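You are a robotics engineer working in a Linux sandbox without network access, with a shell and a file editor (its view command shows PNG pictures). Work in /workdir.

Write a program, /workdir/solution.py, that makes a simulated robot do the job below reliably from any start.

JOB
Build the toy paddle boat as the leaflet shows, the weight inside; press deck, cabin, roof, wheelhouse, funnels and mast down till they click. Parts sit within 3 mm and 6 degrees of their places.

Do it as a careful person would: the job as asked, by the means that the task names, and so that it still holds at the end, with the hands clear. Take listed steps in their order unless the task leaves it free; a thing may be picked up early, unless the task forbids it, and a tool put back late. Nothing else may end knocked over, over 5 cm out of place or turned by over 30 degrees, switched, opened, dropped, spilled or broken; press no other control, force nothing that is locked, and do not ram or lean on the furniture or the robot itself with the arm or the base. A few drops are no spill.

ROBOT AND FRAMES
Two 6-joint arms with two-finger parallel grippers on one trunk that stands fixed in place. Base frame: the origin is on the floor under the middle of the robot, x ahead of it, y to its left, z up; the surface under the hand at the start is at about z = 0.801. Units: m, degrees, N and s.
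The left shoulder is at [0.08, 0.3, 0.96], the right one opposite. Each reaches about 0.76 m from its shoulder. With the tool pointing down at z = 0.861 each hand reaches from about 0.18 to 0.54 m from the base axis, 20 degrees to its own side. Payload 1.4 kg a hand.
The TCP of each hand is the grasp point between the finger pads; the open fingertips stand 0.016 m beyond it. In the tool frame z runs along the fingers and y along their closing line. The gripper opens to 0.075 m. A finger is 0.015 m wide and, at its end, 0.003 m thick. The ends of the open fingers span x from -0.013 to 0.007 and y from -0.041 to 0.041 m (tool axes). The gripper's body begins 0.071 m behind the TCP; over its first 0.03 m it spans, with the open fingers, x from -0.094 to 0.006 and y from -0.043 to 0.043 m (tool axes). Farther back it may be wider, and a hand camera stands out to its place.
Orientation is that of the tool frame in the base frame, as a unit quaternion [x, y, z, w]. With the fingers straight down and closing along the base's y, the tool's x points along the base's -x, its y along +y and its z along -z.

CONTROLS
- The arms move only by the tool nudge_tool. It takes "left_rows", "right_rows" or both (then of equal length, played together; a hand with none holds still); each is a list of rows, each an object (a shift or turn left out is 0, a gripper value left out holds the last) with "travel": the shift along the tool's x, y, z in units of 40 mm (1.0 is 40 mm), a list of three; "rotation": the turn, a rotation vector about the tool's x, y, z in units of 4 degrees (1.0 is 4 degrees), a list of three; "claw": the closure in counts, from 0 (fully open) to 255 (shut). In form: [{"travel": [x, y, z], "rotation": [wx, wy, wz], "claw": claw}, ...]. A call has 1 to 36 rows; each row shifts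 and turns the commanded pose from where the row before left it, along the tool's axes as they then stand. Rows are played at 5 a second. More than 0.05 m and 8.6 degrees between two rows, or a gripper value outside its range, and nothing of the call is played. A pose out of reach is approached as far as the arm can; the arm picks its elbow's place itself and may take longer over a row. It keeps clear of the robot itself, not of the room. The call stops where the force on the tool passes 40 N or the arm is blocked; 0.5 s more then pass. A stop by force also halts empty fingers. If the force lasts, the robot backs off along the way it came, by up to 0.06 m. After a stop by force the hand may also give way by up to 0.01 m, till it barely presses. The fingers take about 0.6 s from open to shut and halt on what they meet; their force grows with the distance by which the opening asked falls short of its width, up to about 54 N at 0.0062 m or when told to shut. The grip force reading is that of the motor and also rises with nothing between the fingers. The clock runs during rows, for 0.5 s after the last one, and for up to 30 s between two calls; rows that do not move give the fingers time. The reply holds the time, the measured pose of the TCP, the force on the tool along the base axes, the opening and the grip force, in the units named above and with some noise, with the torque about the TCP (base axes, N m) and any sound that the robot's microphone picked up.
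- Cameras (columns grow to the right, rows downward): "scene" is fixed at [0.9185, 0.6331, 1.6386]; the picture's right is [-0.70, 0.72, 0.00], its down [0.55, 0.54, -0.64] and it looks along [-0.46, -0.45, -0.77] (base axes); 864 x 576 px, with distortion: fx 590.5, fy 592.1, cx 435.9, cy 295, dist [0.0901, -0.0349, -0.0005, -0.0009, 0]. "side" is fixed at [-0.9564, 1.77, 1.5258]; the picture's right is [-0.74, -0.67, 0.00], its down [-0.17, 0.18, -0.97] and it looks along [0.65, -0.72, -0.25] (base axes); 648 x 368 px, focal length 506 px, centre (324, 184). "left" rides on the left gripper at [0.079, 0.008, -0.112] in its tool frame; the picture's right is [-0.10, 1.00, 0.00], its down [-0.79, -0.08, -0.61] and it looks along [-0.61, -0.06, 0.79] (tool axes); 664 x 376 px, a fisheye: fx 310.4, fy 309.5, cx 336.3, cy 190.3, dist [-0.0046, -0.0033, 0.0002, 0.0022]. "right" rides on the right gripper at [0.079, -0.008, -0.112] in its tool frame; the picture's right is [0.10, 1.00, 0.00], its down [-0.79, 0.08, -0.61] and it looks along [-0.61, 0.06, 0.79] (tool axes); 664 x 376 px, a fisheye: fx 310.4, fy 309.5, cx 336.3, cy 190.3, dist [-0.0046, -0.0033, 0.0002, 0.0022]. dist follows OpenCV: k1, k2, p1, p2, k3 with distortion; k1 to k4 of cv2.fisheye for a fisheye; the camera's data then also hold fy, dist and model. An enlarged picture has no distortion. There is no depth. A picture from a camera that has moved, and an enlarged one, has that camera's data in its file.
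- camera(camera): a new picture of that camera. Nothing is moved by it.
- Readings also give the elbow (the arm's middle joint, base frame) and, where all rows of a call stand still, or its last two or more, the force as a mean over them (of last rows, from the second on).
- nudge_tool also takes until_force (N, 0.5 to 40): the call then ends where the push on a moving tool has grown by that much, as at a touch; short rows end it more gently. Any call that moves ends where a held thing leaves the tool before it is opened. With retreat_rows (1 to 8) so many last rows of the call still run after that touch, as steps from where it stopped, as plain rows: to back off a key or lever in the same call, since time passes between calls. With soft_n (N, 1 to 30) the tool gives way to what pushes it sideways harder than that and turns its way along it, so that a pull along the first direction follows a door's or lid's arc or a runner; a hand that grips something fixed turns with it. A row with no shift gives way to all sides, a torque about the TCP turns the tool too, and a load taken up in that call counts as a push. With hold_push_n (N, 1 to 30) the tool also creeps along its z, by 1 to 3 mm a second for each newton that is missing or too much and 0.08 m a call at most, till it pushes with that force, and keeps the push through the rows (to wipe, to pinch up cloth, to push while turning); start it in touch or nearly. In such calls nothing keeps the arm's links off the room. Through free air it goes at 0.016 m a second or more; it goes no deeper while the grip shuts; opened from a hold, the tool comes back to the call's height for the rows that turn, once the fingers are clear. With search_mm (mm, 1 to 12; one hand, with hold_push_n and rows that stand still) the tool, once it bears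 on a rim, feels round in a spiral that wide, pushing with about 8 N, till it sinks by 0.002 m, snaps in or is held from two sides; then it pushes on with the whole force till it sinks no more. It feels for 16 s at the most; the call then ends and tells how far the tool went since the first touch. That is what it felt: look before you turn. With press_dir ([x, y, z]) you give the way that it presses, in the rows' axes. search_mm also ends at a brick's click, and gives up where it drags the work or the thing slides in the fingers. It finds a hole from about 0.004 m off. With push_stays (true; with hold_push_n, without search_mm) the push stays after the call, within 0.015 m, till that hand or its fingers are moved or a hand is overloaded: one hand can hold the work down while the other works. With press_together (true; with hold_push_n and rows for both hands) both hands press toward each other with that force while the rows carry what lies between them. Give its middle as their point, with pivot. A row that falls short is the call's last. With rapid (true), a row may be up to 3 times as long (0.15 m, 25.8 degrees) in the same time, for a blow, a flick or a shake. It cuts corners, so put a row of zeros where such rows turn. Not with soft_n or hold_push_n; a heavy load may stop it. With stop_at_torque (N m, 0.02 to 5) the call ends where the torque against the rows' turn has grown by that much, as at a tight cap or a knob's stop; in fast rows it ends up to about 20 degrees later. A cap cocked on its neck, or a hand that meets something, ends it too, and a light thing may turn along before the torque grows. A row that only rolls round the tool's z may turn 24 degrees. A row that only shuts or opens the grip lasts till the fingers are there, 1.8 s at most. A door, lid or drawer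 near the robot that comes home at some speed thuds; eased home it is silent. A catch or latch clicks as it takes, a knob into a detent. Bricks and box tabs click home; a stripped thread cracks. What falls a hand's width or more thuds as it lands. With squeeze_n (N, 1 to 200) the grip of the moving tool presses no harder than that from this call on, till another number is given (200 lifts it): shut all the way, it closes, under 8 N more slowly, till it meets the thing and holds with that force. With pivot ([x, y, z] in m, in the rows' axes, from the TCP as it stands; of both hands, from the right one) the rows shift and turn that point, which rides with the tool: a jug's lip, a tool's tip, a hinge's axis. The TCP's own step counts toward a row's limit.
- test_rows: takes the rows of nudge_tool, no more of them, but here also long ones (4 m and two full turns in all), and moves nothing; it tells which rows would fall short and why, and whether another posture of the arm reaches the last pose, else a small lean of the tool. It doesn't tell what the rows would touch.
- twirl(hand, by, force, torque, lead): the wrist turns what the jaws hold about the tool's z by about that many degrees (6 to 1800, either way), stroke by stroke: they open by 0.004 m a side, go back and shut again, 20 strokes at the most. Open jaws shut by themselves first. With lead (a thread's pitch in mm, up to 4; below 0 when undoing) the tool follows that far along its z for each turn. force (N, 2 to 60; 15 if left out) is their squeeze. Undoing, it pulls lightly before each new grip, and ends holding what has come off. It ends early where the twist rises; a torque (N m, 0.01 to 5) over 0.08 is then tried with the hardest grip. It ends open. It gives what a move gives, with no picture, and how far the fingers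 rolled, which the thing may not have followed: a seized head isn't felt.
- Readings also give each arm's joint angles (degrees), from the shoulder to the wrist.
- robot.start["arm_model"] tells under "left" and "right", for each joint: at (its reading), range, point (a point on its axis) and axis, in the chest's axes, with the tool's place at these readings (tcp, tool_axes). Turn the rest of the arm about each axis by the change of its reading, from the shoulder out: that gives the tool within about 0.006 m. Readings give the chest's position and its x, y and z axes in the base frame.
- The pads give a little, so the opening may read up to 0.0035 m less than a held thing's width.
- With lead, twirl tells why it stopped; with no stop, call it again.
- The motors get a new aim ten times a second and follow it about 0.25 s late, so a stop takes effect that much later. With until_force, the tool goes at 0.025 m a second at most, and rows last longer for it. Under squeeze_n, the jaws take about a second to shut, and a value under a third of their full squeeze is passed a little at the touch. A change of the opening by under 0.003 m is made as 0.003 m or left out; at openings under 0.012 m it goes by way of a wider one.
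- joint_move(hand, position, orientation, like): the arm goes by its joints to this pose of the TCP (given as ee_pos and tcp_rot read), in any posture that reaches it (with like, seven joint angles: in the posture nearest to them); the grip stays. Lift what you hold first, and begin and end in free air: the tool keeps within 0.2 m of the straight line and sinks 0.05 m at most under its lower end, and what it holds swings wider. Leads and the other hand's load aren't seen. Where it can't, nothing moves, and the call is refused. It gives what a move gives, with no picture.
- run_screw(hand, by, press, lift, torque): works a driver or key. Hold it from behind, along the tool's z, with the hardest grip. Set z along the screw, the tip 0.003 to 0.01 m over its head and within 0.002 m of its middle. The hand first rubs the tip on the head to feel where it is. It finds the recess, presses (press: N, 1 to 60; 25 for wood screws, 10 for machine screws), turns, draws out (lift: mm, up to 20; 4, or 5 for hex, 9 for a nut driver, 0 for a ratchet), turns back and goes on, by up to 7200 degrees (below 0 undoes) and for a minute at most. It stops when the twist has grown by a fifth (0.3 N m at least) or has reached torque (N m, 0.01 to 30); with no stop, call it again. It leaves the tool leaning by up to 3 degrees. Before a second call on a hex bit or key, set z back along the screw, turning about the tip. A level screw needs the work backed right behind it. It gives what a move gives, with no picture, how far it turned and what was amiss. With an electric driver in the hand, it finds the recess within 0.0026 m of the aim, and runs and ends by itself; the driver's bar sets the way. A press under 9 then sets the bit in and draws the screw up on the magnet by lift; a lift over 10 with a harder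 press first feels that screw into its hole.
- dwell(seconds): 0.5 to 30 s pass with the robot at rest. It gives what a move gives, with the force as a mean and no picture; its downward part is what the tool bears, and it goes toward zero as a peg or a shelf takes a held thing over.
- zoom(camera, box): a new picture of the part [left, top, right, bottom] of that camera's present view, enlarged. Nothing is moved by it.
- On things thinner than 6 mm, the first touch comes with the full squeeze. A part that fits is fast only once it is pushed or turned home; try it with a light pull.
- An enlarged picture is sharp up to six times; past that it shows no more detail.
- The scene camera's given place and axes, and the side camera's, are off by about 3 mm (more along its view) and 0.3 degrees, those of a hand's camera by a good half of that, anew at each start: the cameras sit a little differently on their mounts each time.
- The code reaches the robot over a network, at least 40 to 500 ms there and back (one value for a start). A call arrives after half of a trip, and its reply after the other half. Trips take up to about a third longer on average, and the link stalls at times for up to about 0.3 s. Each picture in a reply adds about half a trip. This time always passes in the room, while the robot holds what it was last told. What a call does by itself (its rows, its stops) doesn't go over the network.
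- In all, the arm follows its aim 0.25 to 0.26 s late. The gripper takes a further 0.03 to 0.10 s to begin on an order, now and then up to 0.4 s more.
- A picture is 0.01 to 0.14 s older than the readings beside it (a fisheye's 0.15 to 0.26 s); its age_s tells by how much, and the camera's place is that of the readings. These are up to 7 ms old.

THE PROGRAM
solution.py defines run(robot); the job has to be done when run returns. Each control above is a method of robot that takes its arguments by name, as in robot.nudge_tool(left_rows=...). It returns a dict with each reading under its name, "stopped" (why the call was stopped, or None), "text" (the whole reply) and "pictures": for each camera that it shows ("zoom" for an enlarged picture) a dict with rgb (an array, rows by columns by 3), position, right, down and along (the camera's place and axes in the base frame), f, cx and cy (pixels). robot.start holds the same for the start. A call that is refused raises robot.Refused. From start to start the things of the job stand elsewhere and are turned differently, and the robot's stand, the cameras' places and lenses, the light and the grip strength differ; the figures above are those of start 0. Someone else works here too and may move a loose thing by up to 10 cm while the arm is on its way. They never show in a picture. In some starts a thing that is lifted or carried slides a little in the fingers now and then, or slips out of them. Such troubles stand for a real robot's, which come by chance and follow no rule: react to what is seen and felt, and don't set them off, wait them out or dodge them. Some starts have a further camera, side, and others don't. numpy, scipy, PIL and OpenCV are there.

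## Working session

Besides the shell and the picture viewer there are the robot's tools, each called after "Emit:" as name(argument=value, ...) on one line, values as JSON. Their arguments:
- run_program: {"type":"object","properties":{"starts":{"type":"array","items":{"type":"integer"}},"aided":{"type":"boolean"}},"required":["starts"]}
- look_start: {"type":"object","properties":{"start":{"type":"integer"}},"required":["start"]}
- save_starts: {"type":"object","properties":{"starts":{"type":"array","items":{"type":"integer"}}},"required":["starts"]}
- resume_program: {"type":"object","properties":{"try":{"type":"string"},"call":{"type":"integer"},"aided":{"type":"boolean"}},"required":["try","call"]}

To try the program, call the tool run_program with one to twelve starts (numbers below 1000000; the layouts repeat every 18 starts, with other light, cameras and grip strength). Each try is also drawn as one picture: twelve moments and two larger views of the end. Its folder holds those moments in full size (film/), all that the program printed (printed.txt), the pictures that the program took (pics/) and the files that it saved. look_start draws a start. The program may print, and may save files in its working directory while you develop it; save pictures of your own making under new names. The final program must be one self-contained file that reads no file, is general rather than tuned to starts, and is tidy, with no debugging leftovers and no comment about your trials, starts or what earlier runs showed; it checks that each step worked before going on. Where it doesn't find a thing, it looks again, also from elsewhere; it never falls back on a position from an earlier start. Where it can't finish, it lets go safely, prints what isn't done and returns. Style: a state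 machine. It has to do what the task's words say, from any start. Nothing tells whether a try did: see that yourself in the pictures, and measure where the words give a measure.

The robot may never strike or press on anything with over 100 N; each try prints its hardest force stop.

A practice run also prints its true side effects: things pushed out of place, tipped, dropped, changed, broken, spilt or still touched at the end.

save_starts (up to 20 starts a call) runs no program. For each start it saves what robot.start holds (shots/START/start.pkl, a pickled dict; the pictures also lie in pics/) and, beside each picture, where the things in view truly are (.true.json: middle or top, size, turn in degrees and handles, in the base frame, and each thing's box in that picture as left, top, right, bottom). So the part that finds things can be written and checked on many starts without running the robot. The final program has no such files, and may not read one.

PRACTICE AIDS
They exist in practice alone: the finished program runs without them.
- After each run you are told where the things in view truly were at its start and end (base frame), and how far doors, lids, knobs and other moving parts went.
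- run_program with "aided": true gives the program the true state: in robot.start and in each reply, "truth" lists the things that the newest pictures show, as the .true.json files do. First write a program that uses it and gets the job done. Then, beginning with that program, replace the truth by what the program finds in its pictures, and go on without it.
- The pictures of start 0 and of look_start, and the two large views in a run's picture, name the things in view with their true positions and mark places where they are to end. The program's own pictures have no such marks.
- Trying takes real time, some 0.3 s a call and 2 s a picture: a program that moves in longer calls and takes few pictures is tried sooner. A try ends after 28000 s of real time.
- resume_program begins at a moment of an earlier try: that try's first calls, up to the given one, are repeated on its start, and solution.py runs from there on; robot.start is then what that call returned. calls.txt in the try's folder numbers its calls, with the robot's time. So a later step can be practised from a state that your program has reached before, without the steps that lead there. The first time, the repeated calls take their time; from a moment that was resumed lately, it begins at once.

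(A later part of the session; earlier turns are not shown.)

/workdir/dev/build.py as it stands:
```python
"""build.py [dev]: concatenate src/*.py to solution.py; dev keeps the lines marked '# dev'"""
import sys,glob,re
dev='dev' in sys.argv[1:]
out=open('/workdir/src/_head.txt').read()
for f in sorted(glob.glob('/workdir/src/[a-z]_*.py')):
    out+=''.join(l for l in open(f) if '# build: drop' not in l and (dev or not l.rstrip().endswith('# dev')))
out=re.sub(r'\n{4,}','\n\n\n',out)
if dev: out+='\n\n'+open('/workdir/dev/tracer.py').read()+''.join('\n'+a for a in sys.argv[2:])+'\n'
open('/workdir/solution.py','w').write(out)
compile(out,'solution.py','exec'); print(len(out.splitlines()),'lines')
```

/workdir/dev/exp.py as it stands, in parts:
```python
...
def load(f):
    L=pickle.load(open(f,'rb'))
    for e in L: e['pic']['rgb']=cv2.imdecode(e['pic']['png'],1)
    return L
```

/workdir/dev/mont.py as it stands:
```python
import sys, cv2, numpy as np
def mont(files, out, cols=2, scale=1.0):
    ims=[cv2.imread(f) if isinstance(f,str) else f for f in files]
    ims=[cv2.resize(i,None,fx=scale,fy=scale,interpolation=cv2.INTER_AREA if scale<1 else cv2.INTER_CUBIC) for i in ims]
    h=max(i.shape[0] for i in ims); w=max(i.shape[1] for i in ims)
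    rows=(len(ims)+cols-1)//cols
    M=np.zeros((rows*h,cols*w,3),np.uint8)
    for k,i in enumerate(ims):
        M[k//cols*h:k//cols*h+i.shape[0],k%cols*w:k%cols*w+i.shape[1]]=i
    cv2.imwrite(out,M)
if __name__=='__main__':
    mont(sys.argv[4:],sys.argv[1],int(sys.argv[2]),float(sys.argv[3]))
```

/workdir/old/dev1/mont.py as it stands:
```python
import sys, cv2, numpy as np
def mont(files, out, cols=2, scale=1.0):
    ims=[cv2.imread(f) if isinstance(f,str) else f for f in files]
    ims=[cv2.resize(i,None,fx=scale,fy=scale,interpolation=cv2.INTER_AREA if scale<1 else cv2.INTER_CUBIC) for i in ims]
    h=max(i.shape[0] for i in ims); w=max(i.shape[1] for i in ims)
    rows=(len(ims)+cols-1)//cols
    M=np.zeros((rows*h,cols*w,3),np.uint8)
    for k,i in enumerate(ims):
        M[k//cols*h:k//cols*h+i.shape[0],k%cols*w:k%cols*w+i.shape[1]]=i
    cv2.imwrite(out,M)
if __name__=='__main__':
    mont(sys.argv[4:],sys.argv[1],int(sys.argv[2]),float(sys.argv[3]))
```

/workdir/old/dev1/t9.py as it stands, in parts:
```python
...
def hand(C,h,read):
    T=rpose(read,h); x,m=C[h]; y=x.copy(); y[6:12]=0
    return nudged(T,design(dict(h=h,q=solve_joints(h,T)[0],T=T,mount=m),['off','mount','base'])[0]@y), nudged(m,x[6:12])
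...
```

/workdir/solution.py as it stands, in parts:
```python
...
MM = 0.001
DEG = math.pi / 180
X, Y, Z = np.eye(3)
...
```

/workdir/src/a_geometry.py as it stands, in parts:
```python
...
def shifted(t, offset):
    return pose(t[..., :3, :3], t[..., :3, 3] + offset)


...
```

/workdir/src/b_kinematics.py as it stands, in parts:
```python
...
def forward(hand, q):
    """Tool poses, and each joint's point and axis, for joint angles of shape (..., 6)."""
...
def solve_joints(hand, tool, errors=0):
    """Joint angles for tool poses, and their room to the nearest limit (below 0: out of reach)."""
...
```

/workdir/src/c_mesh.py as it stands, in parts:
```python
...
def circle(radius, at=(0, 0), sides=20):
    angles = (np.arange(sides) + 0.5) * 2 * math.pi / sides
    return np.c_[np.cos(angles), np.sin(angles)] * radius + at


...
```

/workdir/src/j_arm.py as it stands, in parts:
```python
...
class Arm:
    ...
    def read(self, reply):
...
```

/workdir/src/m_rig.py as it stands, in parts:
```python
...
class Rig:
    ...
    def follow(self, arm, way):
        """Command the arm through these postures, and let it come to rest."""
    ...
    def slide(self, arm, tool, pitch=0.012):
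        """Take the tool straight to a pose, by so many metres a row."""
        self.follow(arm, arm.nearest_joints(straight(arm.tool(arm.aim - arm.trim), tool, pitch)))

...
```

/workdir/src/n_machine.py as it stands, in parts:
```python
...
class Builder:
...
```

```bash
cd /workdir/runs && cut -c1-230 010_start3/out.txt | grep -v "   move"; echo; cut -c1-200 010_start4/out.txt | tail -n +28 | head -150
```

```text
   0 c0 p0 SURVEY None
   2 c1 p0       TEXT ["left joints allow a turn about the tool's z of: [120.0, -120.0]"] None ['stopped', 'text', "left joints allow a turn about the tool's z of", 'truth', 'pictures']
   4 c3 p1    look finger 0.64/169 finger 0.39/173
   4 c3 p1 mount [-1.9  0.   3.2 -0.1 -0.   0. ]
   6 c4 p1       TEXT ["right joints allow a turn about the tool's z of: [120.0, -120.0]"] None ['stopped', 'text', "right joints allow a turn about the tool's z of", 'truth', 'pictures']
   8 c6 p2    look finger 0.54/174 finger 0.68/170
   8 c6 p2 mount [ 0.4  0.7  0.7  0.1  0.  -0.1]
   8 c8 p4    look board 0.68/389
   8 c8 p4   spot hull ('0.72', array([ 4.3, -8.5,  0.3]), array([-0.,  0.,  1.]))
   8 c8 p4   spot deck ('0.67', array([ 55.3, 290.2,   0.2]), array([-0.,  0.,  1.]))
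   8 c8 p4   spot roof ('0.66', array([  84.1, -419.5,   -0.1]), array([-0.,  0.,  1.]))
   8 c8 p4   spot wheel ('0.75', array([-45.4, 288.2,  21.7]), array([0.9, 0.4, 0. ]))
   8 c8 p4   spot cabin None
   8 c8 p4     aim left [-22.1  24.4  75.   73.7  -8.   14.4] of 90
  14 c9 p4       TEXT ["left joints allow a turn about the tool's z of: [140.0, -100.0]"] None ['stopped', 'text', "left joints allow a turn about the tool's z of", 'truth', 'pictures']
  14 c10 p5    look board 0.58/130 hull 0.72/175 deck 0.86/199 wheel 0.53/55
  14 c10 p5     aim left [-3.3 18.3 83.4 76.1 10.8  6.9] of 102
  16 c11 p5       TEXT ["left joints allow a turn about the tool's z of: [130.0, -110.0]"] None ['stopped', 'text', "left joints allow a turn about the tool's z of", 'truth', 'pictures']
  16 c12 p6    look board 0.76/134 deck 0.75/198 wheel 0.77/167
  16 c12 p6     aim right [23.8 25.3 73.5 76.5  1.9  7. ] of 83
  19 c13 p6       TEXT ["right joints allow a turn about the tool's z of: [130.0, -110.0]"] None ['stopped', 'text', "right joints allow a turn about the tool's z of", 'truth', 'pictures']
  19 c14 p7    look board 0.58/107 hull 0.79/163 deck 0.80/119
  19 c14 p7     aim right [  1.5  13.4  92.9  64.8 -15.   -5.1] of 82
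  22 c15 p7       TEXT ["right joints allow a turn about the tool's z of: [110.0, -130.0]"] None ['stopped', 'text', "right joints allow a turn about the tool's z of", 'truth', 'pictures']
  22 c16 p8    look board 0.62/121 roof 0.68/133
  22 c16 p8   spot cabin None
  22 c16 p8   spot wheelho None
  22 c16 p8   spot funnel ('0.51', array([  89.8, -133.4,    9. ]), array([ 1. , -0.3,  0. ]))
  22 c16 p8   spot funnel ('0.46', array([ -40.6, -391.8,    9. ]), array([ 1. , -0.3,  0. ]))
  22 c16 p8   spot ring ('0.60', array([-100. ,  134.1,   -0.1]), array([0., 0., 1.]))
  22 c16 p8   spot mast ('0.87', array([ -40.5, -371.1,    0.1]), array([ 0., -0.,  1.]))
  22 c16 p8   spot flag ('0.93', array([ 10.5, 168.1,   0. ]), array([-0.,  0.,  1.]))
  22 c16 p8   spot weight None
  22 c16 p8   spot cabin None
  22 c16 p8   spot wheelho ('0.44', array([  -7. , -237.7,    0.1]), array([-0.,  0.,  1.]))
  22 c16 p8   spot weight ('0.27', array([ 129.1, -114.6,    6. ]), array([-0.3, -0.7,  0.7]))
  22 c16 p8 CHOOSE None
  22 c16 p8 FINISH weight
  40 c17 p8       TEXT ["left joints allow a turn about the tool's z of: [120.0, -120.0]"] None ['stopped', 'text', "left joints allow a turn about the tool's z of", 'truth', 'pictures']
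  42 c18 p8       TEXT ["right joints allow a turn about the tool's z of: [120.0, -120.0]"] None ['stopped', 'text', "right joints allow a turn about the tool's z of", 'truth', 'pictures']
  42 c18 p8 cpu 19

  23 c13 p6       move right 7 miss [-1.9 -1.3  1.2 -0.4  0.1 -0.6] lag [ 0.   0.3 -0.2 -0.3  0.4  0.6] F [-1.  -0.5 -0.9]
  23 c14 p7    look board 0.71/113 hull 0.59/169 deck 0.48/40 cabin 0.54/190
  23 c14 p7     aim right [ -8.9  21.3  81.8  61.  -15.3   1.3] of 72
  26 c15 p7       TEXT ["right joints allow a turn about the tool's z of: [120.0, -120.0]"] None ['stopped', 'text', "right joints allow a turn about the tool's z of", 'truth', 'pictures']
  26 c15 p7       move right 9 miss [-1.5  0.5 -0.2  0.5  0.3  0.4] lag [ 0.1  0.1 -0.1 -0.3 -0.5 -0.5] F [-0.7  0.   0.5]
  26 c16 p8    look board 0.60/123 cabin 0.58/186 roof 0.71/138
  26 c16 p8   spot wheelho None
  26 c16 p8   spot funnel None
  26 c16 p8   spot funnel None
  26 c16 p8   spot ring None
  26 c16 p8   spot mast ('0.48', array([ -40.4, -370.9,    0.1]), array([ 0., -0.,  1.]))
  26 c16 p8   spot flag ('0.83', array([-86.7, 234.2,   0. ]), array([-0.,  0.,  1.]))
  26 c16 p8   spot weight ('0.59', array([-16.2, 429.6,  -8.1]), array([-0., -0.,  1.]))
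  26 c16 p8   spot wheelho ('0.44', array([-103.3,   56. ,   -0.1]), array([-0., -0.,  1.]))
  26 c16 p8   spot funnel ('0.35', array([ -18.3, -402.6,    9. ]), array([ 1. , -0.3,  0. ]))
  26 c16 p8   spot funnel ('0.30', array([ -62.5, -328.5,    9.1]), array([ 1. , -0.3,  0. ]))
  26 c16 p8   spot ring None
  26 c16 p8 CHOOSE None
  26 c16 p8 FETCH weight
  36 c17 p8       TEXT ["left joints allow a turn about the tool's z of: [130.0, -110.0]"] None ['stopped', 'text', "left joints allow a turn about the tool's z of", 'truth', 'pictures']
  36 c17 p8       opening 36.0 35.7
  36 c17 p8     travel left [  5.4   0.8 126.9  33.6   0.7   2.3] shortfall 0.0
  39 c18 p8       TEXT ["left joints allow a turn about the tool's z of: [130.0, -120.0]"] None ['stopped', 'text', "left joints allow a turn about the tool's z of", 'truth', 'pictures']
  39 c18 p8       move left 7 miss [ 1.6 -1.   0.4  0.   0.  -0.2] lag [ 0.3 -0.3  0.4 -0.1 -0.  -0. ] F [0.3 0.5 0.9]
  39 c19 p9    look board 0.69/42 weight 0.53/170 deck 0.76/119
  41 c20 p9       move left 2 miss [ 1.7 -0.2  2.   0.  -0.5 -0.2] lag [0.1 0.3 0.1 0.1 0.1 0.2] F [-0.1  0.3 -0.1]
  41 c21 p10    look board 0.59/15 weight 0.45/165 deck 0.48/19
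  43 c22 p10       move left 3 miss [ 0.5 -0.2  2.3 -0.1 -0.4  0.1] lag [-0.   0.5 -0.  -0.1  0.1 -0.1] F [-0.2 -0.4  0.8]
  45 c23 p10       TEXT ["left joints allow a turn about the tool's z of: [120.0, -120.0]"] None ['stopped', 'text', "left joints allow a turn about the tool's z of", 'truth', 'pictures']
  45 c23 p10       move left 1 miss [ 0.2 -0.4  0.1  0.   0.1  0.1] lag [ 0.1  0.5  0.1 -0.2  0.1 -0.2] F [ 0.8 -0.2  1.7]
  45 c24 p11    look board 0.60/17 weight 0.61/162 deck 0.38/8
  45 c24 p11   grasp miss [ 1.5  1.3 -2.2 -0.3 -0.4  0.1]
  47 c25 p11       opening 0.0 19.5
  49 c26 p11       TEXT ["left joints allow a turn about the tool's z of: [130.0, -120.0]"] None ['stopped', 'text', "left joints allow a turn about the tool's z of", 'truth', 'pictures']
  49 c26 p11       move left 4 miss [-4.  -0.4 -6.5 -0.2  1.  -0.2] lag [-0.1 -0.1 -0.8  0.4  0.2  0.2] F [ 0.5 -0.2 -1.5]
  49 c27 p12    look board 0.51/11 weight 0.61/182 deck 0.34/11
  49 c27 p12   in hand [ 1.6  0.1 -2.7 -0.5 -0.7  0. ]
  49 c27 p12 FIT weight
  49 c27 p12     travel left [-46.1  51.1  48.8  65.5 -10.1 -42.2] shortfall 0.0
  55 c28 p12       TEXT ["left joints allow a turn about the tool's z of: [70.0, -160.0]"] None ['stopped', 'text', "left joints allow a turn about the tool's z of", 'truth', 'pictures']
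  55 c28 p12       move left 21 miss [-2.   2.5 -8.3  1.2  0.8  0.2] lag [ 0.1 -0.8 -0.4 -0.2 -0.3 -0.2] F [ 1.6 -1.4 -0.9]
  55 c29 p13    look board 0.79/77 hull 0.68/165 weight 0.43/182 wheelho 0.65/152
  55 c29 p13     aim right [ 5.3 14.6 85.4 71.5 37.9 42.2] of 39
  61 c30 p13       TEXT ["right joints allow a turn about the tool's z of: [170.0, -70.0]"] None ['stopped', 'text', "right joints allow a turn about the tool's z of", 'truth', 'pictures']
  61 c30 p13       move right 18 miss [ 0.6 -0.5  0.3 -0.4  0.1 -0.4] lag [-0.1 -0.1  0.3 -0.1  0.4  0.5] F [ 0.2 -0.2  0. ]
  61 c32 p15    look board 0.81/117 hull 0.59/294 weight 0.34/331 wheelho 0.59/305 deck 0.38/23 wheel 0.68/87 flag 0.61/8
  64 c33 p15       TEXT ["left joints allow a turn about the tool's z of: [70.0, -160.0]"] None ['stopped', 'text', "left joints allow a turn about the tool's z of", 'truth', 'pictures']
  64 c33 p15       move left 3 miss [-0.5  3.  -3.2  1.2  0.8  0.1] lag [-0.1 -1.2  1.5 -1.7 -0.3  0. ] F [ 1.1 -1.5  1.4]
  65 c34 p15       move left 1 miss [-0.7  0.5 -2.8  0.1 -0.4 -0.1] lag [ 0.  -0.5 -0.5 -0.2 -0.6  0. ] F [ 1.8 -1.  -0.3]
  66 c35 p15       move left 1 miss [ 0.5 -1.9  3.5 -0.9 -0.5 -0. ] lag [ 0.   0.3 -1.2  0.7 -0.4 -0. ] F [-1.3  0.5 -1.8]
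  68 c36 p15       move left 1 miss [ 0.1 -1.2  1.5 -0.2  0.2 -0.1] lag [ 0.   0.  -0.3  0.1 -0.1  0. ] F [-0.1 -0.7 -1.2]
  69 c37 p15       move left 1 miss [ 0.1 -0.9  1.2 -0.1  0.1  0.1] lag [ 0.1 -0.2  0.4 -0.3  0.1 -0.1] F [ 0.3  0.5 -0.8]
  70 c38 p15       move left 1 miss [-0.8  0.3 -2.6  0.5  0.1 -0. ] lag [ 0.2 -0.6  0.5 -0.5 -0.3 -0.1] F [ 1.5 -0.7 -0.9]
  72 c39 p15       move left 1 miss [-0.3  1.3 -3.1  0.3  0.2  0. ] lag [ 0.2 -0.6 -0.1 -0.2 -0.3 -0.1] F [ 1.8 -1.6 -0.9]
  72 c41 p17    look board 0.66/24 hull 0.56/206 weight 0.36/327 deck 0.28/12
  72 c41 p17   above [-1.3  1.5 -1.1  0.3  0.3 -0.1] in hand [ 1.9  0.2 -3.3 -0.4 -0.8  0.1]
  74 c42 p17       move left 1 miss [-1.1  1.4 -3.   0.3  0.3 -0.2] lag [ 0.2 -0.6 -0.2 -0.3 -0.2  0. ] F [ 1.  -1.4 -0.8]
  76 c43 p17       move left 1 miss [-0.5 -0.4  0.6 -0.1 -0.1 -0.1] lag [ 0.3 -0.4 -0.4 -0.1 -0.3  0.1] F [ 2.7 -2.7  0.1]
  77 c44 p17       move left 1 miss [ 0.6  0.4 -0.  -0.1 -0.1  0.1] lag [ 0.2 -0.2 -0.7  0.1 -0.3  0.1] F [-0.3  0.6 -1.3]
  78 c45 p17       move left 1 miss [ 0.8 -0.2  2.8 -0.2 -0.2  0.2] lag [ 0.1 -0.2 -0.1 -0.2 -0.3 -0.1] F [-1.3  0.8 -1.6]
  80 c46 p17       move left 1 miss [-0.7 -1.6 -0.8  0.1 -0.1 -0.1] lag [ 0.4 -0.4  0.1 -0.2 -0.5 -0.2] F [ 1.  -1.2 -0.1]
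  81 c47 p17       move left 1 miss [-0.1  1.  -2.8  0.2  0.3  0.1] lag [ 0.3 -0.6 -0.2 -0.1 -0.3 -0.2] F [ 0.5 -0.5 -1. ]
  82 c48 p17       move left 1 miss [ 0.4  1.1  1.7 -0.1  0.2  0. ] lag [ 0.1 -0.6  0.3 -0.6 -0.1 -0. ] F [-1.3  0.2 -2. ]
  82 c50 p19    look board 0.71/25 hull 0.58/217 weight 0.37/329 deck 0.73/47
  82 c50 p19   above [ 0.3  1.   3.9 -0.   0.1  0.1] in hand [ 1.9  0.2 -3.3 -0.4 -0.8  0.1]
  85 c51 p19       move left 1 miss [ 0.3  0.7  1.7 -0.1  0.2 -0. ] lag [ 0.1 -0.5  0.1 -0.5 -0.1 -0. ] F [-0.1  0.6 -1.4]
  86 c52 p19       move left 1 miss [-0.6  0.2 -2.4  0.   0.2 -0. ] lag [ 0.1 -0.5 -0.5 -0.1  0.  -0.1] F [ 0.6 -1.  -1.3]
  88 c53 p19       move left 1 miss [-0.6  0.4  0.3  0.   0.   0. ] lag [ 0.1 -0.3 -0.8  0.   0.  -0.1] F [-0.6  1.  -1.7]
  89 c54 p19       move left 1 miss [ 1.5 -1.4  4.9 -0.5 -0.4 -0. ] lag [ 0.1 -0.1 -0.  -0.3  0.1 -0. ] F [-2.2  0.7 -2. ]
  90 c55 p19       move left 1 miss [-0.6  0.9 -3.2  0.1  0.3 -0. ] lag [ 0.  -0.1 -0.8  0.2  0.2  0.1] F [ 1.1 -1.3 -1.8]
  92 c56 p19       move left 1 miss [ 0.6 -1.   3.  -0.3 -0.2 -0.1] lag [ 0.  -0.  -0.2 -0.1  0.3  0.1] F [-1.3  0.8 -0.9]
  93 c57 p19       move left 1 miss [ 0.5 -0.3  0.6  0.2 -0.2 -0.1] lag [ 0.1 -0.3  0.4 -0.5  0.1  0.1] F [ 0.1 -0.8 -1. ]
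  93 c59 p21    look board 0.71/25 hull 0.63/215 weight 0.37/331 deck 0.68/49
  93 c59 p21   above [ 1.6  0.6  3.1  0.4 -0.2  0.1] in hand [ 2.   0.2 -3.4 -0.4 -0.8  0.1]
  96 c60 p21       move left 1 miss [ 0.6  0.1 -0.5  0.4 -0.2  0. ] lag [ 0.1 -0.4  0.2 -0.4 -0.1  0.1] F [ 0.8 -0.1 -0.9]
  97 c61 p21       move left 1 miss [ 0.4  0.3 -1.7  0.3  0.1 -0. ] lag [ 0.1 -0.8  0.6 -0.6 -0.2  0.1] F [ 0.2 -1.6 -1.2]
  98 c62 p21       move left 1 miss [ 0.5 -0.2 -2.7  0.2  0.2  0.1] lag [ 0.1 -1.3  0.9 -0.6 -0.2  0.1] F [ 1.7 -0.7 -0.4]
 100 c63 p21       move left 1 miss [-0.1  0.2 -2.1  0.2  0.2  0.1] lag [ 0.1 -1.5  0.9 -0.6 -0.3  0. ] F [ 0.  -1.5 -0.7]
 101 c64 p21       move left 1 miss [-0.6  0.4  1.1 -0.1 -0.2  0. ] lag [ 0.1 -0.9  0.  -0.1 -0.3 -0. ] F [ 1.8 -2.4 -0.8]
 102 c65 p21       move left 1 miss [-0.6  0.7  0.5 -0.1 -0.2  0. ] lag [ 0.1 -0.3 -1.   0.5 -0.4 -0. ] F [ 0.7 -1.  -0.9]
 104 c66 p21       move left 1 miss [ 1.4 -1.1  7.2 -0.5 -0.4  0. ] lag [ 0.  -0.   0.1 -0.2 -0.3 -0. ] F [-0.9  0.5 -1.5]
 104 c68 p23    look board 0.71/26 hull 0.62/231 weight 0.37/329 deck 0.71/65
 104 c68 p23   above [ 1.9 -1.3  9.6 -0.4 -0.5  0.1] in hand [ 2.   0.2 -3.5 -0.4 -0.9  0.1]
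 107 c69 p23       move left 4 miss [ 0.1 -0.2  2.8  0.1 -0.1  0. ] lag [ 0.2 -0.3 -0.3 -0.1 -0.5 -0.1] F [ 1.7 -0.4 -1.7]
 107 c69 p23   engaged [ 0.2 -0.2 13.8  0.1 -0.1  0. ]
 108 c70 p23       move left 2 miss [ 0.8 -0.4  4.  -0.1 -0.1  0. ] lag [ 0.1 -0.4  0.  -0.3 -0.4 -0. ] F [ 0.1 -0.1 -1.1]
 108 c72 p25    look board 0.70/25 hull 0.57/205 weight 0.44/248
 108 c72 p25   down [ 0.3  0.3 11.   0.1  0.1  0. ]
 111 c73 p25       move left 2 miss [-1.1 -0.  -2.3  0.1  0.1 -0.1] lag [ 0.1  0.1 -0.6  0.4  0.  -0. ] F [-0.4 -0.7 -0.6]
 112 c74 p25       opening 36.0 35.49999999999999
 115 c75 p25       move left 6 miss [-1.4 -1.8 -4.8  0.3  0.2  0.1] lag [ 0.3 -0.4 -0.3  0.5 -0.1 -0.3] F [-0.1 -0.8 -0.3]
 115 c75 p25 CHECK weight
 115 c77 p27    look board 0.72/24 hull 0.59/272 weight 0.25/287 deck 0.58/102
 115 c77 p27   CHECKED weight False [-0.1  1.   3.2 -0.6  0.2  0.1]
 115 c77 p27 CHOOSE weight
 115 c77 p27 FETCH deck
 118 c78 p27       opening 51.8 51.4
 118 c78 p27     travel left [-13.5  23.7  96.8  49.5 -14.3 -69.5] shortfall 0.0
 121 c79 p27       TEXT ["left joints allow a turn about the tool's z of: [40.0, -190.0]"] None ['stopped', 'text', "left joints allow a turn about the tool's z of", 'truth', 'pictures']
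 121 c79 p27       move left 12 miss [-1.5 -0.8 -3.1  0.6  0.4  0.2] lag [ 0.4 -0.3 -0.3  0.2 -0.5 -0.6] F [ 1.4  0.  -0.5]
 121 c80 p28    look board 0.66/65 hull 0.54/63 deck 0.79/193 wheel 0.74/155 flag 0.76/85
 124 c81 p28       TEXT ["left joints allow a turn about the tool's z of: [50.0, -190.0]"] None ['stopped', 'text', "left joints allow a turn about the tool's z of", 'truth', 'pictures']
 124 c81 p28       move left 3 miss [-0.  -0.2  2.3  0.3 -0.5 -0.2] lag [ 0.2  0.5 -0.2  0.1 -0.4  0. ] F [ 0.  -0.3  0.4]
 124 c82 p29    look board 0.73/48 hull 0.56/48 deck 0.74/190 wheel 0.68/160 flag 0.77/99
 126 c83 p29       move left 4 miss [ 0.9  0.9  3.4  0.2 -0.7  0.1] lag [-0.   0.7 -0.2  0.1 -0.4 -0. ] F [ 0.6 -0.2  0.2]
 128 c84 p29       move left 1 miss [-0.5 -0.6 -1.2 -0.2  0.1 -0. ] lag [ 0.   0.6 -0.4  0.4 -0.2 -0. ] F [ 0.8  0.5 -0.4]
 129 c85 p29       move left 1 miss [-1.7 -0.8 -0.8  0.1  0.3 -0.1] lag [ 0.2  0.5 -0.4  0.2 -0.1 -0.1] F [-1.4  1.2  0.5]
 130 c86 p29       move left 1 miss [-0.4  0.  -0.6 -0.   0.3  0. ] lag [ 0.1  0.3 -0.3 -0.1 -0.  -0. ] F [-0.8 -0.9 -0.1]
 130 c87 p30    look board 0.73/37 hull 0.13/13 deck 0.84/190 wheel 0.68/159 flag 0.75/70
 130 c87 p30   grasp miss [ 0.6  1.9 -0.5 -0.3 -0.  -0. ]
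 133 c88 p30       opening 0.0 35.2
 135 c89 p30       move left 4 miss [-0.9 -0.4 -6.  -0.   0.7  0. ] lag [ 0.2 -0.3 -0.7  0.5  0.1 -0.1] F [ 0.7 -0.2 -1.1]
 135 c90 p31    look board 0.63/56 hull 0.60/53 deck 0.67/185 wheel 0.80/160 flag 0.74/103
 135 c90 p31   in hand [ 0.8  0.  -0.4 -0.   0.   0.1]
 135 c90 p31 FIT deck
 141 c91 p31       TEXT ["right joints allow a turn about the tool's z of: [120.0, -120.0]"] None ['stopped', 'text', "right joints allow a turn about the tool's z of", 'truth', 'pictures']
 141 c91 p31       move right 22 miss [ 1.9 -0.3  0.2  0.1 -0.2  0.6] lag [-0.  -0.3  0.3  0.1 -0.3 -0.5] F [-1.4 -0.2 -1.4]
 141 c91 p31     travel left [-45.9  51.7  43.9  68.2 -10.9 -42.3] shortfall 0.0
 146 c92 p31       TEXT ["left joints allow a turn about the tool's z of: [70.0, -160.0]"] None ['stopped', 'text', "left joints allow a turn about the tool's z of", 'truth', 'pictures']
 146 c92 p31       move left 15 miss [-1.8 -0.2 -2.1  0.3  0.3 -0.2] lag [ 0.2 -0.2 -0.2 -0.1 -0.   0. ] F [ 5.2 -4.6  1.5]
 146 c93 p32    look board 0.73/87 hull 0.69/93 deck 0.75/188 cabin 0.72/23 roof 0.36/4 wheelho 0.61/157 funnel 0.43/38 mast 0.42/6
 146 c93 p32     aim right [  0.3  -7.9 115.4  48.7  44.1  25.4] of 29
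 150 c94 p32       TEXT ["right joints allow a turn about the tool's z of: [150.0, -90.0]"] None ['stopped', 'text', "right joints allow a turn about the tool's z of", 'truth', 'pictures']
 150 c94 p32       move right 12 miss [ 0.4 -3.   1.7 -0.1  0.  -0.3] lag [ 0.6 -0.   0.5 -0.8 -0.  -0.4] F [0.9 0.1 0. ]
 150 c96 p34    look board 0.72/138 hull 0.50/166 deck 0.71/360 cabin 0.55/23 roof 0.39/4 wheelho 0.58/284 funnel 0.36/41 mast 0.31/7 weight 0.00/4 wheel 0.69/70
 153 c97 p34       TEXT ["left joints allow a turn about the tool's z of: [70.0, -160.0]"] None ['stopped', 'text', "left joints allow a turn about the tool's z of", 'truth', 'pictures']
 153 c97 p34       move left 3 miss [-1.1 -1.1 -5.2  0.5  0.6 -0.2] lag [ 0.2 -1.1  0.9 -0.6  0.1  0.1] F [ 1.9 -1.1 -0.1]
 155 c98 p34       move left 1 miss [-1.  -0.3  1.2 -0.2 -0.2  0.1] lag [ 0.3 -0.6  0.2 -0.2  0.1 -0.2] F [ 0.6 -1.7 -0.1]
 156 c99 p34       move left 1 miss [-0.7 -0.1  1.  -0.2 -0.2  0.1] lag [ 0.3 -0.1 -0.4  0.3  0.  -0.3] F [ 0.4  0.  -1.1]
 157 c100 p34       move left 1 miss [ 0.8 -0.1  3.5 -0.5 -0.3  0.2] lag [ 0.2  0.4 -0.7  0.5  0.2 -0.5] F [-0.1  1.7 -0.7]
 159 c101 p34       move left 1 miss [ 1.4 -0.1  2.3  0.2 -0.2 -0.3] lag [ 0.2 -0.   0.7 -0.4 -0.  -0.1] F [-0.5  0.7 -0.5]
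 160 c102 p34       move left 1 miss [ 0.3 -0.  -0.5  0.3  0.2 -0.1] lag [ 0.2 -0.7  1.7 -1.2 -0.1  0. ] F [ 0.  -0.6 -0.4]
 160 c104 p36    look board 0.78/161 hull 0.57/181 deck 0.66/358 cabin 0.73/29 wheelho 0.58/288 wheel 0.69/96 flag 0.68/38
 160 c104 p36   above [ 1.6  0.6  2.2  0.3 -0.  -0. ] in hand [ 0.8  0.1 -0.2  0.4  0.2  0. ]
 163 c105 p36       move left 1 miss [ 0.1  0.2 -2.4  0.3  0.2 -0.1] lag [ 0.2 -0.6  1.1 -0.7 -0.1  0. ] F [ 1.1 -0.6  1.2]
 164 c106 p36       move left 1 miss [-0.3  0.2 -2.2 -0.1 -0.  -0. ] lag [ 0.2 -0.3  0.2  0.  -0.   0. ] F [ 4.2 -4.   2.4]
 165 c107 p36       move left 1 miss [-0.4  0.6 -1.3  0.1  0.   0.1] lag [ 0.2 -0.1 -0.5  0.4 -0.1 -0.1] F [-1.   0.8 -1.3]
 167 c108 p36       move left 1 miss [ 0.6 -0.4  2.2 -0.2 -0.2  0.1] lag [ 0.2  0.  -0.3  0.4 -0.2 -0.2] F [-1.   0.9 -0.5]
 168 c109 p36       move left 1 miss [ 0.3 -0.2  1.9  0.   0.1  0.1] lag [ 0.2 -0.2  0.7 -0.3 -0.1 -0.3] F [ 1.8 -2.9 -0.4]
 169 c110 p36       move left 1 miss [-0.9 -0.6 -2.6  0.2  0.3 -0.2] lag [ 0.3 -0.7  0.9 -0.5 -0.1 -0.2] F [ 0.3 -0.6  1.4]
 171 c111 p36       move left 1 miss [ 0.8  1.3 -3.6  0.1  0.3  0.1] lag [ 0.1 -0.9  0.5 -0.2  0.  -0.2] F [-4.4  4.3 -0.7]
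 171 c113 p38    look board 0.75/163 hull 0.53/176 deck 0.62/358 cabin 0.66/27 wheelho 0.53/289 wheel 0.73/97 flag 0.68/38
 171 c113 p38   above [ 0.2  0.5 -1.6  0.   0.2  0. ] in hand [ 0.8  0.1 -0.2  0.4  0.   0. ]
 174 c114 p38       move left 4 miss [ 0.   0.3 -3.7  0.   0.3 -0.1] lag [ 0.2 -0.9  0.5 -0.1  0.2 -0.1] F [ 0.5 -1.9 -1. ]
 174 c114 p38   engaged [-0.1  0.3 10.3  0.   0.3 -0.1]
 176 c115 p38       move left 5 miss [ 0.2  0.2  1.5 -0.4  0.1 -0.1] lag [ 0.1 -0.4  0.6 -0.4  0.3 -0. ] F [ 3.1 -3.4  2. ]
 176 c117 p40    look board 0.77/158 hull 0.35/185 deck 0.67/338 cabin 0.62/19 wheelho 0.60/289 wheel 0.68/95 flag 0.67/38
 176 c117 p40   down [-0.3 -0.2  1.6 -0.2  0.  -0.1]
 179 c118 p40       move left 3 miss [  8.  -10.6  25.2  -3.3  -2.9  -0.2] lag [ 0.   2.2  1.7  0.5  0.3 -0. ] F [-1.2  0.1  5.6]
 179 c118 p40   pressed 8 [-1.1 -0.4 -0.8 -0.1  0.4 -0.2]
```

```bash
cd /workdir && tail -n 32 runs/010_start4/out.txt | cut -c1-220; tail -n 25 runs/010_start12/out.txt | cut -c1-260
cat > /tmp/x.py <<'EOF'
def plain_run(robot):
    b=Builder(robot); w,rig=b.world,b.rig; arm=w.arms[0]; L=[]
    last={}
    def jm(q):
        T=forward('left',q)[0]; r=robot.joint_move(hand='left',position=list(T[:3,3]),orientation=list(Rotation.from_matrix(T[:3,:3]).as_quat())); arm.read(r); arm.aim=q
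    def step(tag,qs):
        rig.follow(arm,qs); L.append((tag,arm.aim.copy(),arm.q.copy()))
    rig.slide(arm,shifted(arm.hand.pose,Z*.08))
    for k,q0 in enumerate(np.radians([[20,40,52,72,-10,-40],[15,8,105,55,5,20]])):
        jm(q0)
        for name,m in (('wrist',np.array([0,0,0,1,1,1])),('big',np.array([1,1,1,0,0,0]))):
            for s in [1]*12+[-1]*18: step((k,name),[arm.aim+m*s*.15*DEG])
        for d in (.002,.005):
            jm(q0); T=forward('left',q0)[0]; rig.follow(arm,[solve_joints('left',shifted(T,Z*.04))[0]])
            for i in range(12): step((k,d),[solve_joints('left',shifted(T,Z*(.03-d*i)))[0]])
    pickle.dump(L,open('L.pkl','wb'))
EOF
python dev/build.py dev "$(cat /tmp/x.py)"
```

```text
 169 c110 p36       move left 1 miss [-0.9 -0.6 -2.6  0.2  0.3 -0.2] lag [ 0.3 -0.7  0.9 -0.5 -0.1 -0.2] F [ 0.3 -0.6  1.4]
 171 c111 p36       move left 1 miss [ 0.8  1.3 -3.6  0.1  0.3  0.1] lag [ 0.1 -0.9  0.5 -0.2  0.  -0.2] F [-4.4  4.3 -0.7]
 171 c113 p38    look board 0.75/163 hull 0.53/176 deck 0.62/358 cabin 0.66/27 wheelho 0.53/289 wheel 0.73/97 flag 0.68/38
 171 c113 p38   above [ 0.2  0.5 -1.6  0.   0.2  0. ] in hand [ 0.8  0.1 -0.2  0.4  0.   0. ]
 174 c114 p38       move left 4 miss [ 0.   0.3 -3.7  0.   0.3 -0.1] lag [ 0.2 -0.9  0.5 -0.1  0.2 -0.1] F [ 0.5 -1.9 -1. ]
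 174 c114 p38   engaged [-0.1  0.3 10.3  0.   0.3 -0.1]
 176 c115 p38       move left 5 miss [ 0.2  0.2  1.5 -0.4  0.1 -0.1] lag [ 0.1 -0.4  0.6 -0.4  0.3 -0. ] F [ 3.1 -3.4  2. ]
 176 c117 p40    look board 0.77/158 hull 0.35/185 deck 0.67/338 cabin 0.62/19 wheelho 0.60/289 wheel 0.68/95 flag 0.67/38
 176 c117 p40   down [-0.3 -0.2  1.6 -0.2  0.  -0.1]
 179 c118 p40       move left 3 miss [  8.  -10.6  25.2  -3.3  -2.9  -0.2] lag [ 0.   2.2  1.7  0.5  0.3 -0. ] F [-1.2  0.1  5.6]
 179 c118 p40   pressed 8 [-1.1 -0.4 -0.8 -0.1  0.4 -0.2]
 181 c119 p40       move left 3 miss [ 16.4 -23.6  51.2  -6.8  -6.1  -0.4] lag [ 0.3  4.8  3.1  1.3  0.4 -0.1] F [ 1.5 -1.7 14.6]
 181 c119 p40   pressed 16 [-3.1 -2.4 -2.9 -0.   0.5 -0.5]
 183 c120 p40       TEXT ["left joints allow a turn about the tool's z of: [70.0, -160.0]", 'heard: snap'] None ['stopped', 'text', "left joints allow a turn about the tool's z of", 'heard', 'truth', 'pictures']
 183 c120 p40       move left 3 miss [ 27.2 -34.   72.9 -10.1  -9.   -0.2] lag [ 0.1  7.5  3.8  2.3  0.6 -0.2] F [ 1.7 -0.5 22.7]
 183 c120 p40   pressed 24 [-4.9 -2.1 -7.8  0.1  0.8 -0.5]
 184 c121 p40       TEXT ["left joints allow a turn about the tool's z of: [70.0, -160.0]"] None ['stopped', 'text', "left joints allow a turn about the tool's z of", 'truth', 'pictures']
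 184 c121 p40       move left 3 miss [ 37.9 -46.   92.4 -12.9 -11.3  -0.2] lag [ 0.   9.4  5.7  2.2  0.8 -0.2] F [ 1.1 -0.8 28.7]
 184 c121 p40   pressed 31 [ -5.9  -1.9 -12.6   0.3   1.1  -0.5]
 186 c122 p40       move left 4 miss [ 3.1 -0.5 11.7 -0.7 -1.   0.3] lag [-0.2  1.   0.8 -0.5 -0.3 -0.1] F [-2.2  2.5  1.4]
 188 c123 p40       opening 51.8 51.2
 190 c124 p40       move left 7 miss [-0.8 -2.2 -3.7  0.4  0.2  0.2] lag [ 0.3 -0.7  0.5 -0.1 -0.2 -0.4] F [-0.7  0.5 -0.9]
 190 c124 p40 CHECK deck
 190 c126 p42    look board 0.73/214 hull 0.47/196 deck 0.75/367 cabin 0.63/66 roof 0.60/37 wheelho 0.58/289 funnel 0.43/45 mast 0.43/5 wheel 0.68/88 flag 0.70/35
 190 c126 p42   CHECKED deck False [-0.4 -0.4  0.3 -0.1  0.1 -0.2]
 190 c126 p42 CHOOSE deck
 190 c126 p42 FINISH ring
 197 c127 p42       TEXT ["left joints allow a turn about the tool's z of: [120.0, -120.0]"] None ['stopped', 'text', "left joints allow a turn about the tool's z of", 'truth', 'pictures']
 197 c127 p42       move left 21 miss [ 0.2 -3.5 -1.1 -0.1 -0.6 -0.5] lag [ 0.4  1.  -1.4  0.9  0.4  0.1] F [-1.4 -0.2 -0.4]
 201 c128 p42       TEXT ["right joints allow a turn about the tool's z of: [120.0, -120.0]"] None ['stopped', 'text', "right joints allow a turn about the tool's z of", 'truth', 'pictures']
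 201 c128 p42       move right 12 miss [ 0.2  1.5  1.5  0.2 -0.2  0.5] lag [-0.1 -0.   0.4 -0.4 -0.4 -0.3] F [-0.6  0.5 -1.1]
 201 c128 p42 cpu 15
 117 c85 p30   engaged [-0.  -0.7 19.8 -0.5 -0.2  0.4]
 118 c86 p30       move left 5 miss [-0.3 -0.5 18.9 -0.9 -0.8  0.3] lag [-0.3  2.1  0.4 -1.3 -0.  -0. ] F [ 0.5 -1.2  7. ]
 118 c88 p32    look board 0.73/166 hull 0.28/177 deck 0.46/357 cabin 0.40/16 funnel 0.44/37
 118 c88 p32   down [ 0.3 -0.3 19.6 -0.6 -0.9  0.5]
 120 c89 p32       move left 3 miss [ 8.7 -8.9 27.9 -3.3 -3.3 -0. ] lag [-0.   2.5  1.5  0.5 -0.  -0. ] F [ 0.2 -1.7  9.3]
 120 c89 p32   pressed 8 [ 0.3  0.5 19.  -0.5 -0.9  0.5]
 122 c90 p32       move left 3 miss [ 18.3 -19.7  53.8  -6.6  -6.6  -0.3] lag [-0.   5.2  2.8  1.4  0.   0.1] F [-0.6  1.6 13.9]
 122 c90 p32   pressed 16 [-0.   1.2 17.4 -0.4 -0.8  0.4]
 123 c91 p32       move left 3 miss [ 29.2 -31.1  79.  -10.   -9.9  -0.2] lag [-0.   8.1  3.8  2.3  0.   0. ] F [-2.4  3.2 21.3]
 123 c91 p32   pressed 24 [-0.5  2.2 15.9 -0.4 -0.8  0.4]
 125 c92 p32       move left 3 miss [ 38.6 -41.7  93.3 -12.4 -12.3  -0.2] lag [ 0.   9.9  4.5  3.1  0.  -0.1] F [-3.   2.3 26.5]
 125 c92 p32   pressed 31 [-2.7  4.3  8.   0.1 -0.3  0.5]
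 126 c93 p32       move left 4 miss [ 2.6 -4.  12.8 -1.1 -1.3 -0.1] lag [ 0.1  0.9  1.2 -0.3 -0.1 -0.1] F [ 4.1 -4.8  4.6]
 127 c94 p32       opening 51.8 51.3
 130 c95 p32       move left 8 miss [-1.9 -1.1 -2.   0.4  0.3  0.2] lag [ 0.3 -0.5  0.4 -0.4 -0.2 -0.5] F [-0.4  0.5  0. ]
 130 c95 p32 CHECK deck
 130 c97 p34    look board 0.61/233 hull 0.20/214 deck 0.25/373 cabin 0.49/64 roof 0.54/70 funnel 0.39/85 funnel 0.18/9 mast 0.53/17 wheel 0.11/15
 130 c97 p34   CHECKED deck False [-3.5  1.4  5.8 -0.1  3.8 -0. ]
 130 c97 p34 CHOOSE deck
 130 c97 p34 FINISH ring
 135 c98 p34       TEXT ["left joints allow a turn about the tool's z of: [120.0, -120.0]"] None ['stopped', 'text', "left joints allow a turn about the tool's z of", 'truth', 'pictures']
 135 c98 p34       move left 21 miss [-1.7 -0.1  0.1 -0.  -0.5 -0.5] lag [-0.3  0.7 -0.9  0.5  0.5  0.7] F [-0.3  0.3 -0.4]
 138 c99 p34       TEXT ["right joints allow a turn about the tool's z of: [120.0, -120.0]"] None ['stopped', 'text', "right joints allow a turn about the tool's z of", 'truth', 'pictures']
 138 c99 p34       move right 12 miss [ 0.6  1.4  0.2  0.3 -0.3  0.6] lag [-0.1  0.1 -0.1  0.1 -0.5 -0.4] F [ 0.1  0.6 -0.6]
 138 c99 p34 cpu 18
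1933 lines
```

Emit:
run_program(starts=[4,12])

```text
start 4: the program ran to its end; ended at 238 s after 179 calls; force stops 0; side effects: none; picture: runs/011_start4/film.png
truly, at the start (base frame, m): boat hull middle [0.415, -0.04, 0.839], turned -88.0 degrees; metal weight middle [0.356, 0.322, 0.823], turned -172.0 degrees; paddle wheel middle [0.347, 0.182, 0.834], turned -83.0 degrees; green flag middle [0.304, 0.119, 0.82], turned -169.0 degrees; life ring middle [0.506, -0.082, 0.817], turned 93.0 degrees; boat deck middle [0.447, 0.187, 0.821], turned -83.0 degrees; boat cabin middle [0.486, -0.279, 0.829], turned 172.0 degrees; cabin roof middle [0.513, -0.434, 0.826], turned -140.0 degrees; boat wheelhouse middle [0.319, -0.058, 0.827], turned 75.0 degrees; orange funnel middle [0.388, -0.446, 0.821], turned 37.0 degrees; orange funnel middle [0.436, -0.504, 0.821], turned 11.0 degrees; boat mast middle [0.432, -0.471, 0.852], turned -83.0 degrees; tweezers middle [0.556, 0.295, 0.807], turned -3.0 degrees; spare toothbrush head middle [0.555, 0.219, 0.842], turned -83.0 degrees; pacifier middle [0.542, 0.404, 0.827], turned -83.0 degrees; spare toothbrush head middle [0.558, 0.189, 0.842], turned -83.0 degrees
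truly, at the end (base frame, m): boat hull middle [0.415, -0.04, 0.839], turned -88.0 degrees; metal weight middle [0.356, 0.322, 0.823], turned -172.0 degrees; paddle wheel middle [0.347, 0.182, 0.834], turned -83.0 degrees; green flag middle [0.304, 0.119, 0.82], turned -169.0 degrees; life ring middle [0.506, -0.082, 0.817], turned 93.0 degrees; boat deck middle [0.447, 0.187, 0.821], turned -83.0 degrees; boat cabin middle [0.486, -0.279, 0.829], turned 172.0 degrees; cabin roof middle [0.513, -0.434, 0.826], turned -140.0 degrees; boat wheelhouse middle [0.319, -0.058, 0.827], turned 75.0 degrees; orange funnel middle [0.388, -0.446, 0.821], turned 37.0 degrees; orange funnel middle [0.436, -0.504, 0.821], turned 11.0 degrees; boat mast middle [0.432, -0.471, 0.852], turned -83.0 degrees; pacifier middle [0.542, 0.404, 0.827], turned -83.0 degrees; boat work board middle [0.426, -0.099, 0.812], turned -83.0 degrees; tweezers middle [0.556, 0.295, 0.807], turned -3.0 degrees; dental retainer middle [0.545, 0.496, 0.809], turned -63.0 degrees
truly, parts that move: dabber dish slides from 0 (shut) to 4 (open) mm: -0 at the start, -0 to -0 on the way, -0 at the end

start 12: the program ran to its end; ended at 177 s after 179 calls; force stops 0; side effects: none; picture: runs/011_start12/film.png
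truly, at the start (base frame, m): boat hull middle [0.406, -0.041, 0.841], turned -91.0 degrees; metal weight middle [0.302, 0.04, 0.825], turned 164.0 degrees; paddle wheel middle [0.32, 0.28, 0.835], turned -26.0 degrees; green flag middle [0.323, 0.386, 0.822], turned 17.0 degrees; life ring middle [0.479, 0.077, 0.819], turned -95.0 degrees; boat deck middle [0.462, 0.237, 0.823], turned -91.0 degrees; boat cabin middle [0.464, -0.242, 0.831], turned -177.0 degrees; cabin roof middle [0.455, -0.404, 0.828], turned 126.0 degrees; boat wheelhouse middle [0.29, -0.256, 0.829], turned 178.0 degrees; orange funnel middle [0.283, -0.328, 0.823], turned 63.0 degrees; orange funnel middle [0.385, -0.335, 0.823], turned 42.0 degrees; boat mast middle [0.354, -0.412, 0.854], turned -91.0 degrees; dabber dish middle [0.573, -0.343, 0.896], slid to -0.0 (shut 0.0, open 0.004); polish remover dabber middle [0.573, -0.343, 0.847], turned -91.0 degrees; spare toothbrush head middle [0.576, 0.242, 0.844], turned -91.0 degrees; spare toothbrush head middle [0.576, 0.212, 0.844], turned -91.0 degrees
truly, at the end (base frame, m): boat hull middle [0.406, -0.041, 0.841], turned -91.0 degrees; metal weight middle [0.302, 0.04, 0.825], turned 164.0 degrees; paddle wheel middle [0.32, 0.28, 0.835], turned -26.0 degrees; green flag middle [0.323, 0.386, 0.822], turned 17.0 degrees; life ring middle [0.479, 0.077, 0.819], turned -95.0 degrees; boat deck middle [0.462, 0.237, 0.823], turned -91.0 degrees; boat cabin middle [0.464, -0.242, 0.831], turned -177.0 degrees; cabin roof middle [0.455, -0.404, 0.828], turned 126.0 degrees; boat wheelhouse middle [0.29, -0.256, 0.829], turned 178.0 degrees; orange funnel middle [0.283, -0.328, 0.823], turned 63.0 degrees; orange funnel middle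 [0.385, -0.335, 0.823], turned 42.0 degrees; boat mast middle [0.354, -0.412, 0.854], turned -91.0 degrees; dabber dish middle [0.573, -0.343, 0.896], slid to -0.0 (shut 0.0, open 0.004); polish remover dabber middle [0.573, -0.343, 0.847], turned -91.0 degrees; pacifier middle [0.591, 0.427, 0.829], turned -91.0 degrees; tweezers middle [0.588, 0.318, 0.809], turned -11.0 degrees
truly, parts that move: dabber dish slides from 0 (shut) to 4 (open) mm: -0 at the start, -0 to -0 on the way, -0 at the end
```

```bash
cd /workdir/dev && python -c "import matplotlib; print(matplotlib.__version__)"; cat > t17.py <<'EOF'
from exp import *
from mont import mont
ims=[]
C=[(0,0,255),(0,160,0),(255,0,0),(0,0,0)]
def plot(Y,lo,hi,title):
    im=np.full((220,330,3),255,np.uint8)
    for g in range(int(lo),int(hi)+1): y=int((hi-g)/(hi-lo)*219); cv2.line(im,(0,y),(330,y),(200,200,200) if g else (90,90,90))
    for y,c in zip(Y.T,C):
        P=np.c_[np.linspace(5,325,len(y)),(hi-y)/(hi-lo)*219].astype(np.int32); cv2.polylines(im,[P],0,c,1,cv2.LINE_AA)
        for p in P: cv2.circle(im,tuple(p.tolist()),2,c,-1)
    cv2.putText(im,title,(4,14),0,.45,(0,0,0)); ims.append(im)
for s in (4,12):
    L=pickle.load(open(f'../runs/011_start{s}/L.pkl','rb'))
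    for k in (0,1):
        for tag in ('wrist','big',.002,.005):
            A=np.array([e[1] for e in L if e[0]==(k,tag)]); Q=np.array([e[2] for e in L if e[0]==(k,tag)])
            if tag in('wrist','big'):
                j=slice(3,6) if tag=='wrist' else slice(0,3); plot(np.c_[(Q-A[0])[:,j],(A-A[0])[:,j][:,0]]/DEG,-1.5,2,f'{s} {k} {tag}')
            else: plot((forward('left',Q)[0]-forward('left',A)[0])[:,:3,3]/MM,-5,7,f'{s} {k} {tag} xyz miss')
mont(ims,'../v/a.png',4)
import glob
mont(['../runs/010_start3/o%03d.jpg'%i for i in (1,3,4,5,7,8)],'../v/b.png',3,.8)
mont(['../runs/010_start12/o%03d.jpg'%i for i in (27,28,29,30,31,32)],'../v/c.png',3,.8)
EOF
timeout 100 python t17.py; grep -v "move\|TEXT" ../runs/010_start12/out.txt | tail -n 30 | head -18 | cut -c1-200
```

```text
  78 c54 p21       opening 51.8 52.1
  78 c54 p21     travel left [ -6.   33.8  82.4  62.8 -16.6 -84.4] shortfall 0.0
  81 c56 p22    look board 0.64/70 hull 0.22/39 deck 0.26/196 wheel 0.56/68
  83 c58 p23    look board 0.59/46 hull 0.07/8 deck 0.20/191
  90 c66 p24    look board 0.67/43 deck 0.25/189
  90 c66 p24   grasp miss [-0.6 -2.   0.9  0.2  0.   0.5]
  92 c67 p24       opening 0.0 35.3
  94 c69 p25    look board 0.66/55 deck 0.34/183
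  94 c69 p25   in hand [ 1.2  0.2 -0.8  0.4  0.6 -0.2]
  94 c69 p25 FIT deck
  98 c70 p25     travel left [-45.   56.3  36.   76.6 -12.9 -44.7] shortfall 0.0
 103 c72 p26    look board 0.61/94 hull 0.43/91 deck 0.34/183 cabin 0.50/29 roof 0.61/30 funnel 0.29/85 mast 0.48/5
 103 c72 p26     aim right [ -0.2 -10.2 117.5  48.6  47.4  28.6] of 27
 106 c75 p28    look board 0.74/153 hull 0.29/178 deck 0.49/359 cabin 0.43/27 roof 0.53/28 funnel 0.24/88 mast 0.40/6 weight 0.03/60
 115 c84 p30    look board 0.71/167 hull 0.28/175 deck 0.46/354 cabin 0.41/15 funnel 0.35/32
 115 c84 p30   above [ 0.   0.2  0.7 -0.3 -0.   0.4] in hand [ 1.5  0.  -0.8  0.2 -0.5 -0.3]
 117 c85 p30   engaged [-0.  -0.7 19.8 -0.5 -0.2  0.4]
 118 c88 p32    look board 0.73/166 hull 0.28/177 deck 0.46/357 cabin 0.40/16 funnel 0.44/37Traceback (most recent call last):
  File "<string>", line 1, in <module>
    import matplotlib; print(matplotlib.__version__)
    ^^^^^^^^^^^^^^^^^
ModuleNotFoundError: No module named 'matplotlib'
```

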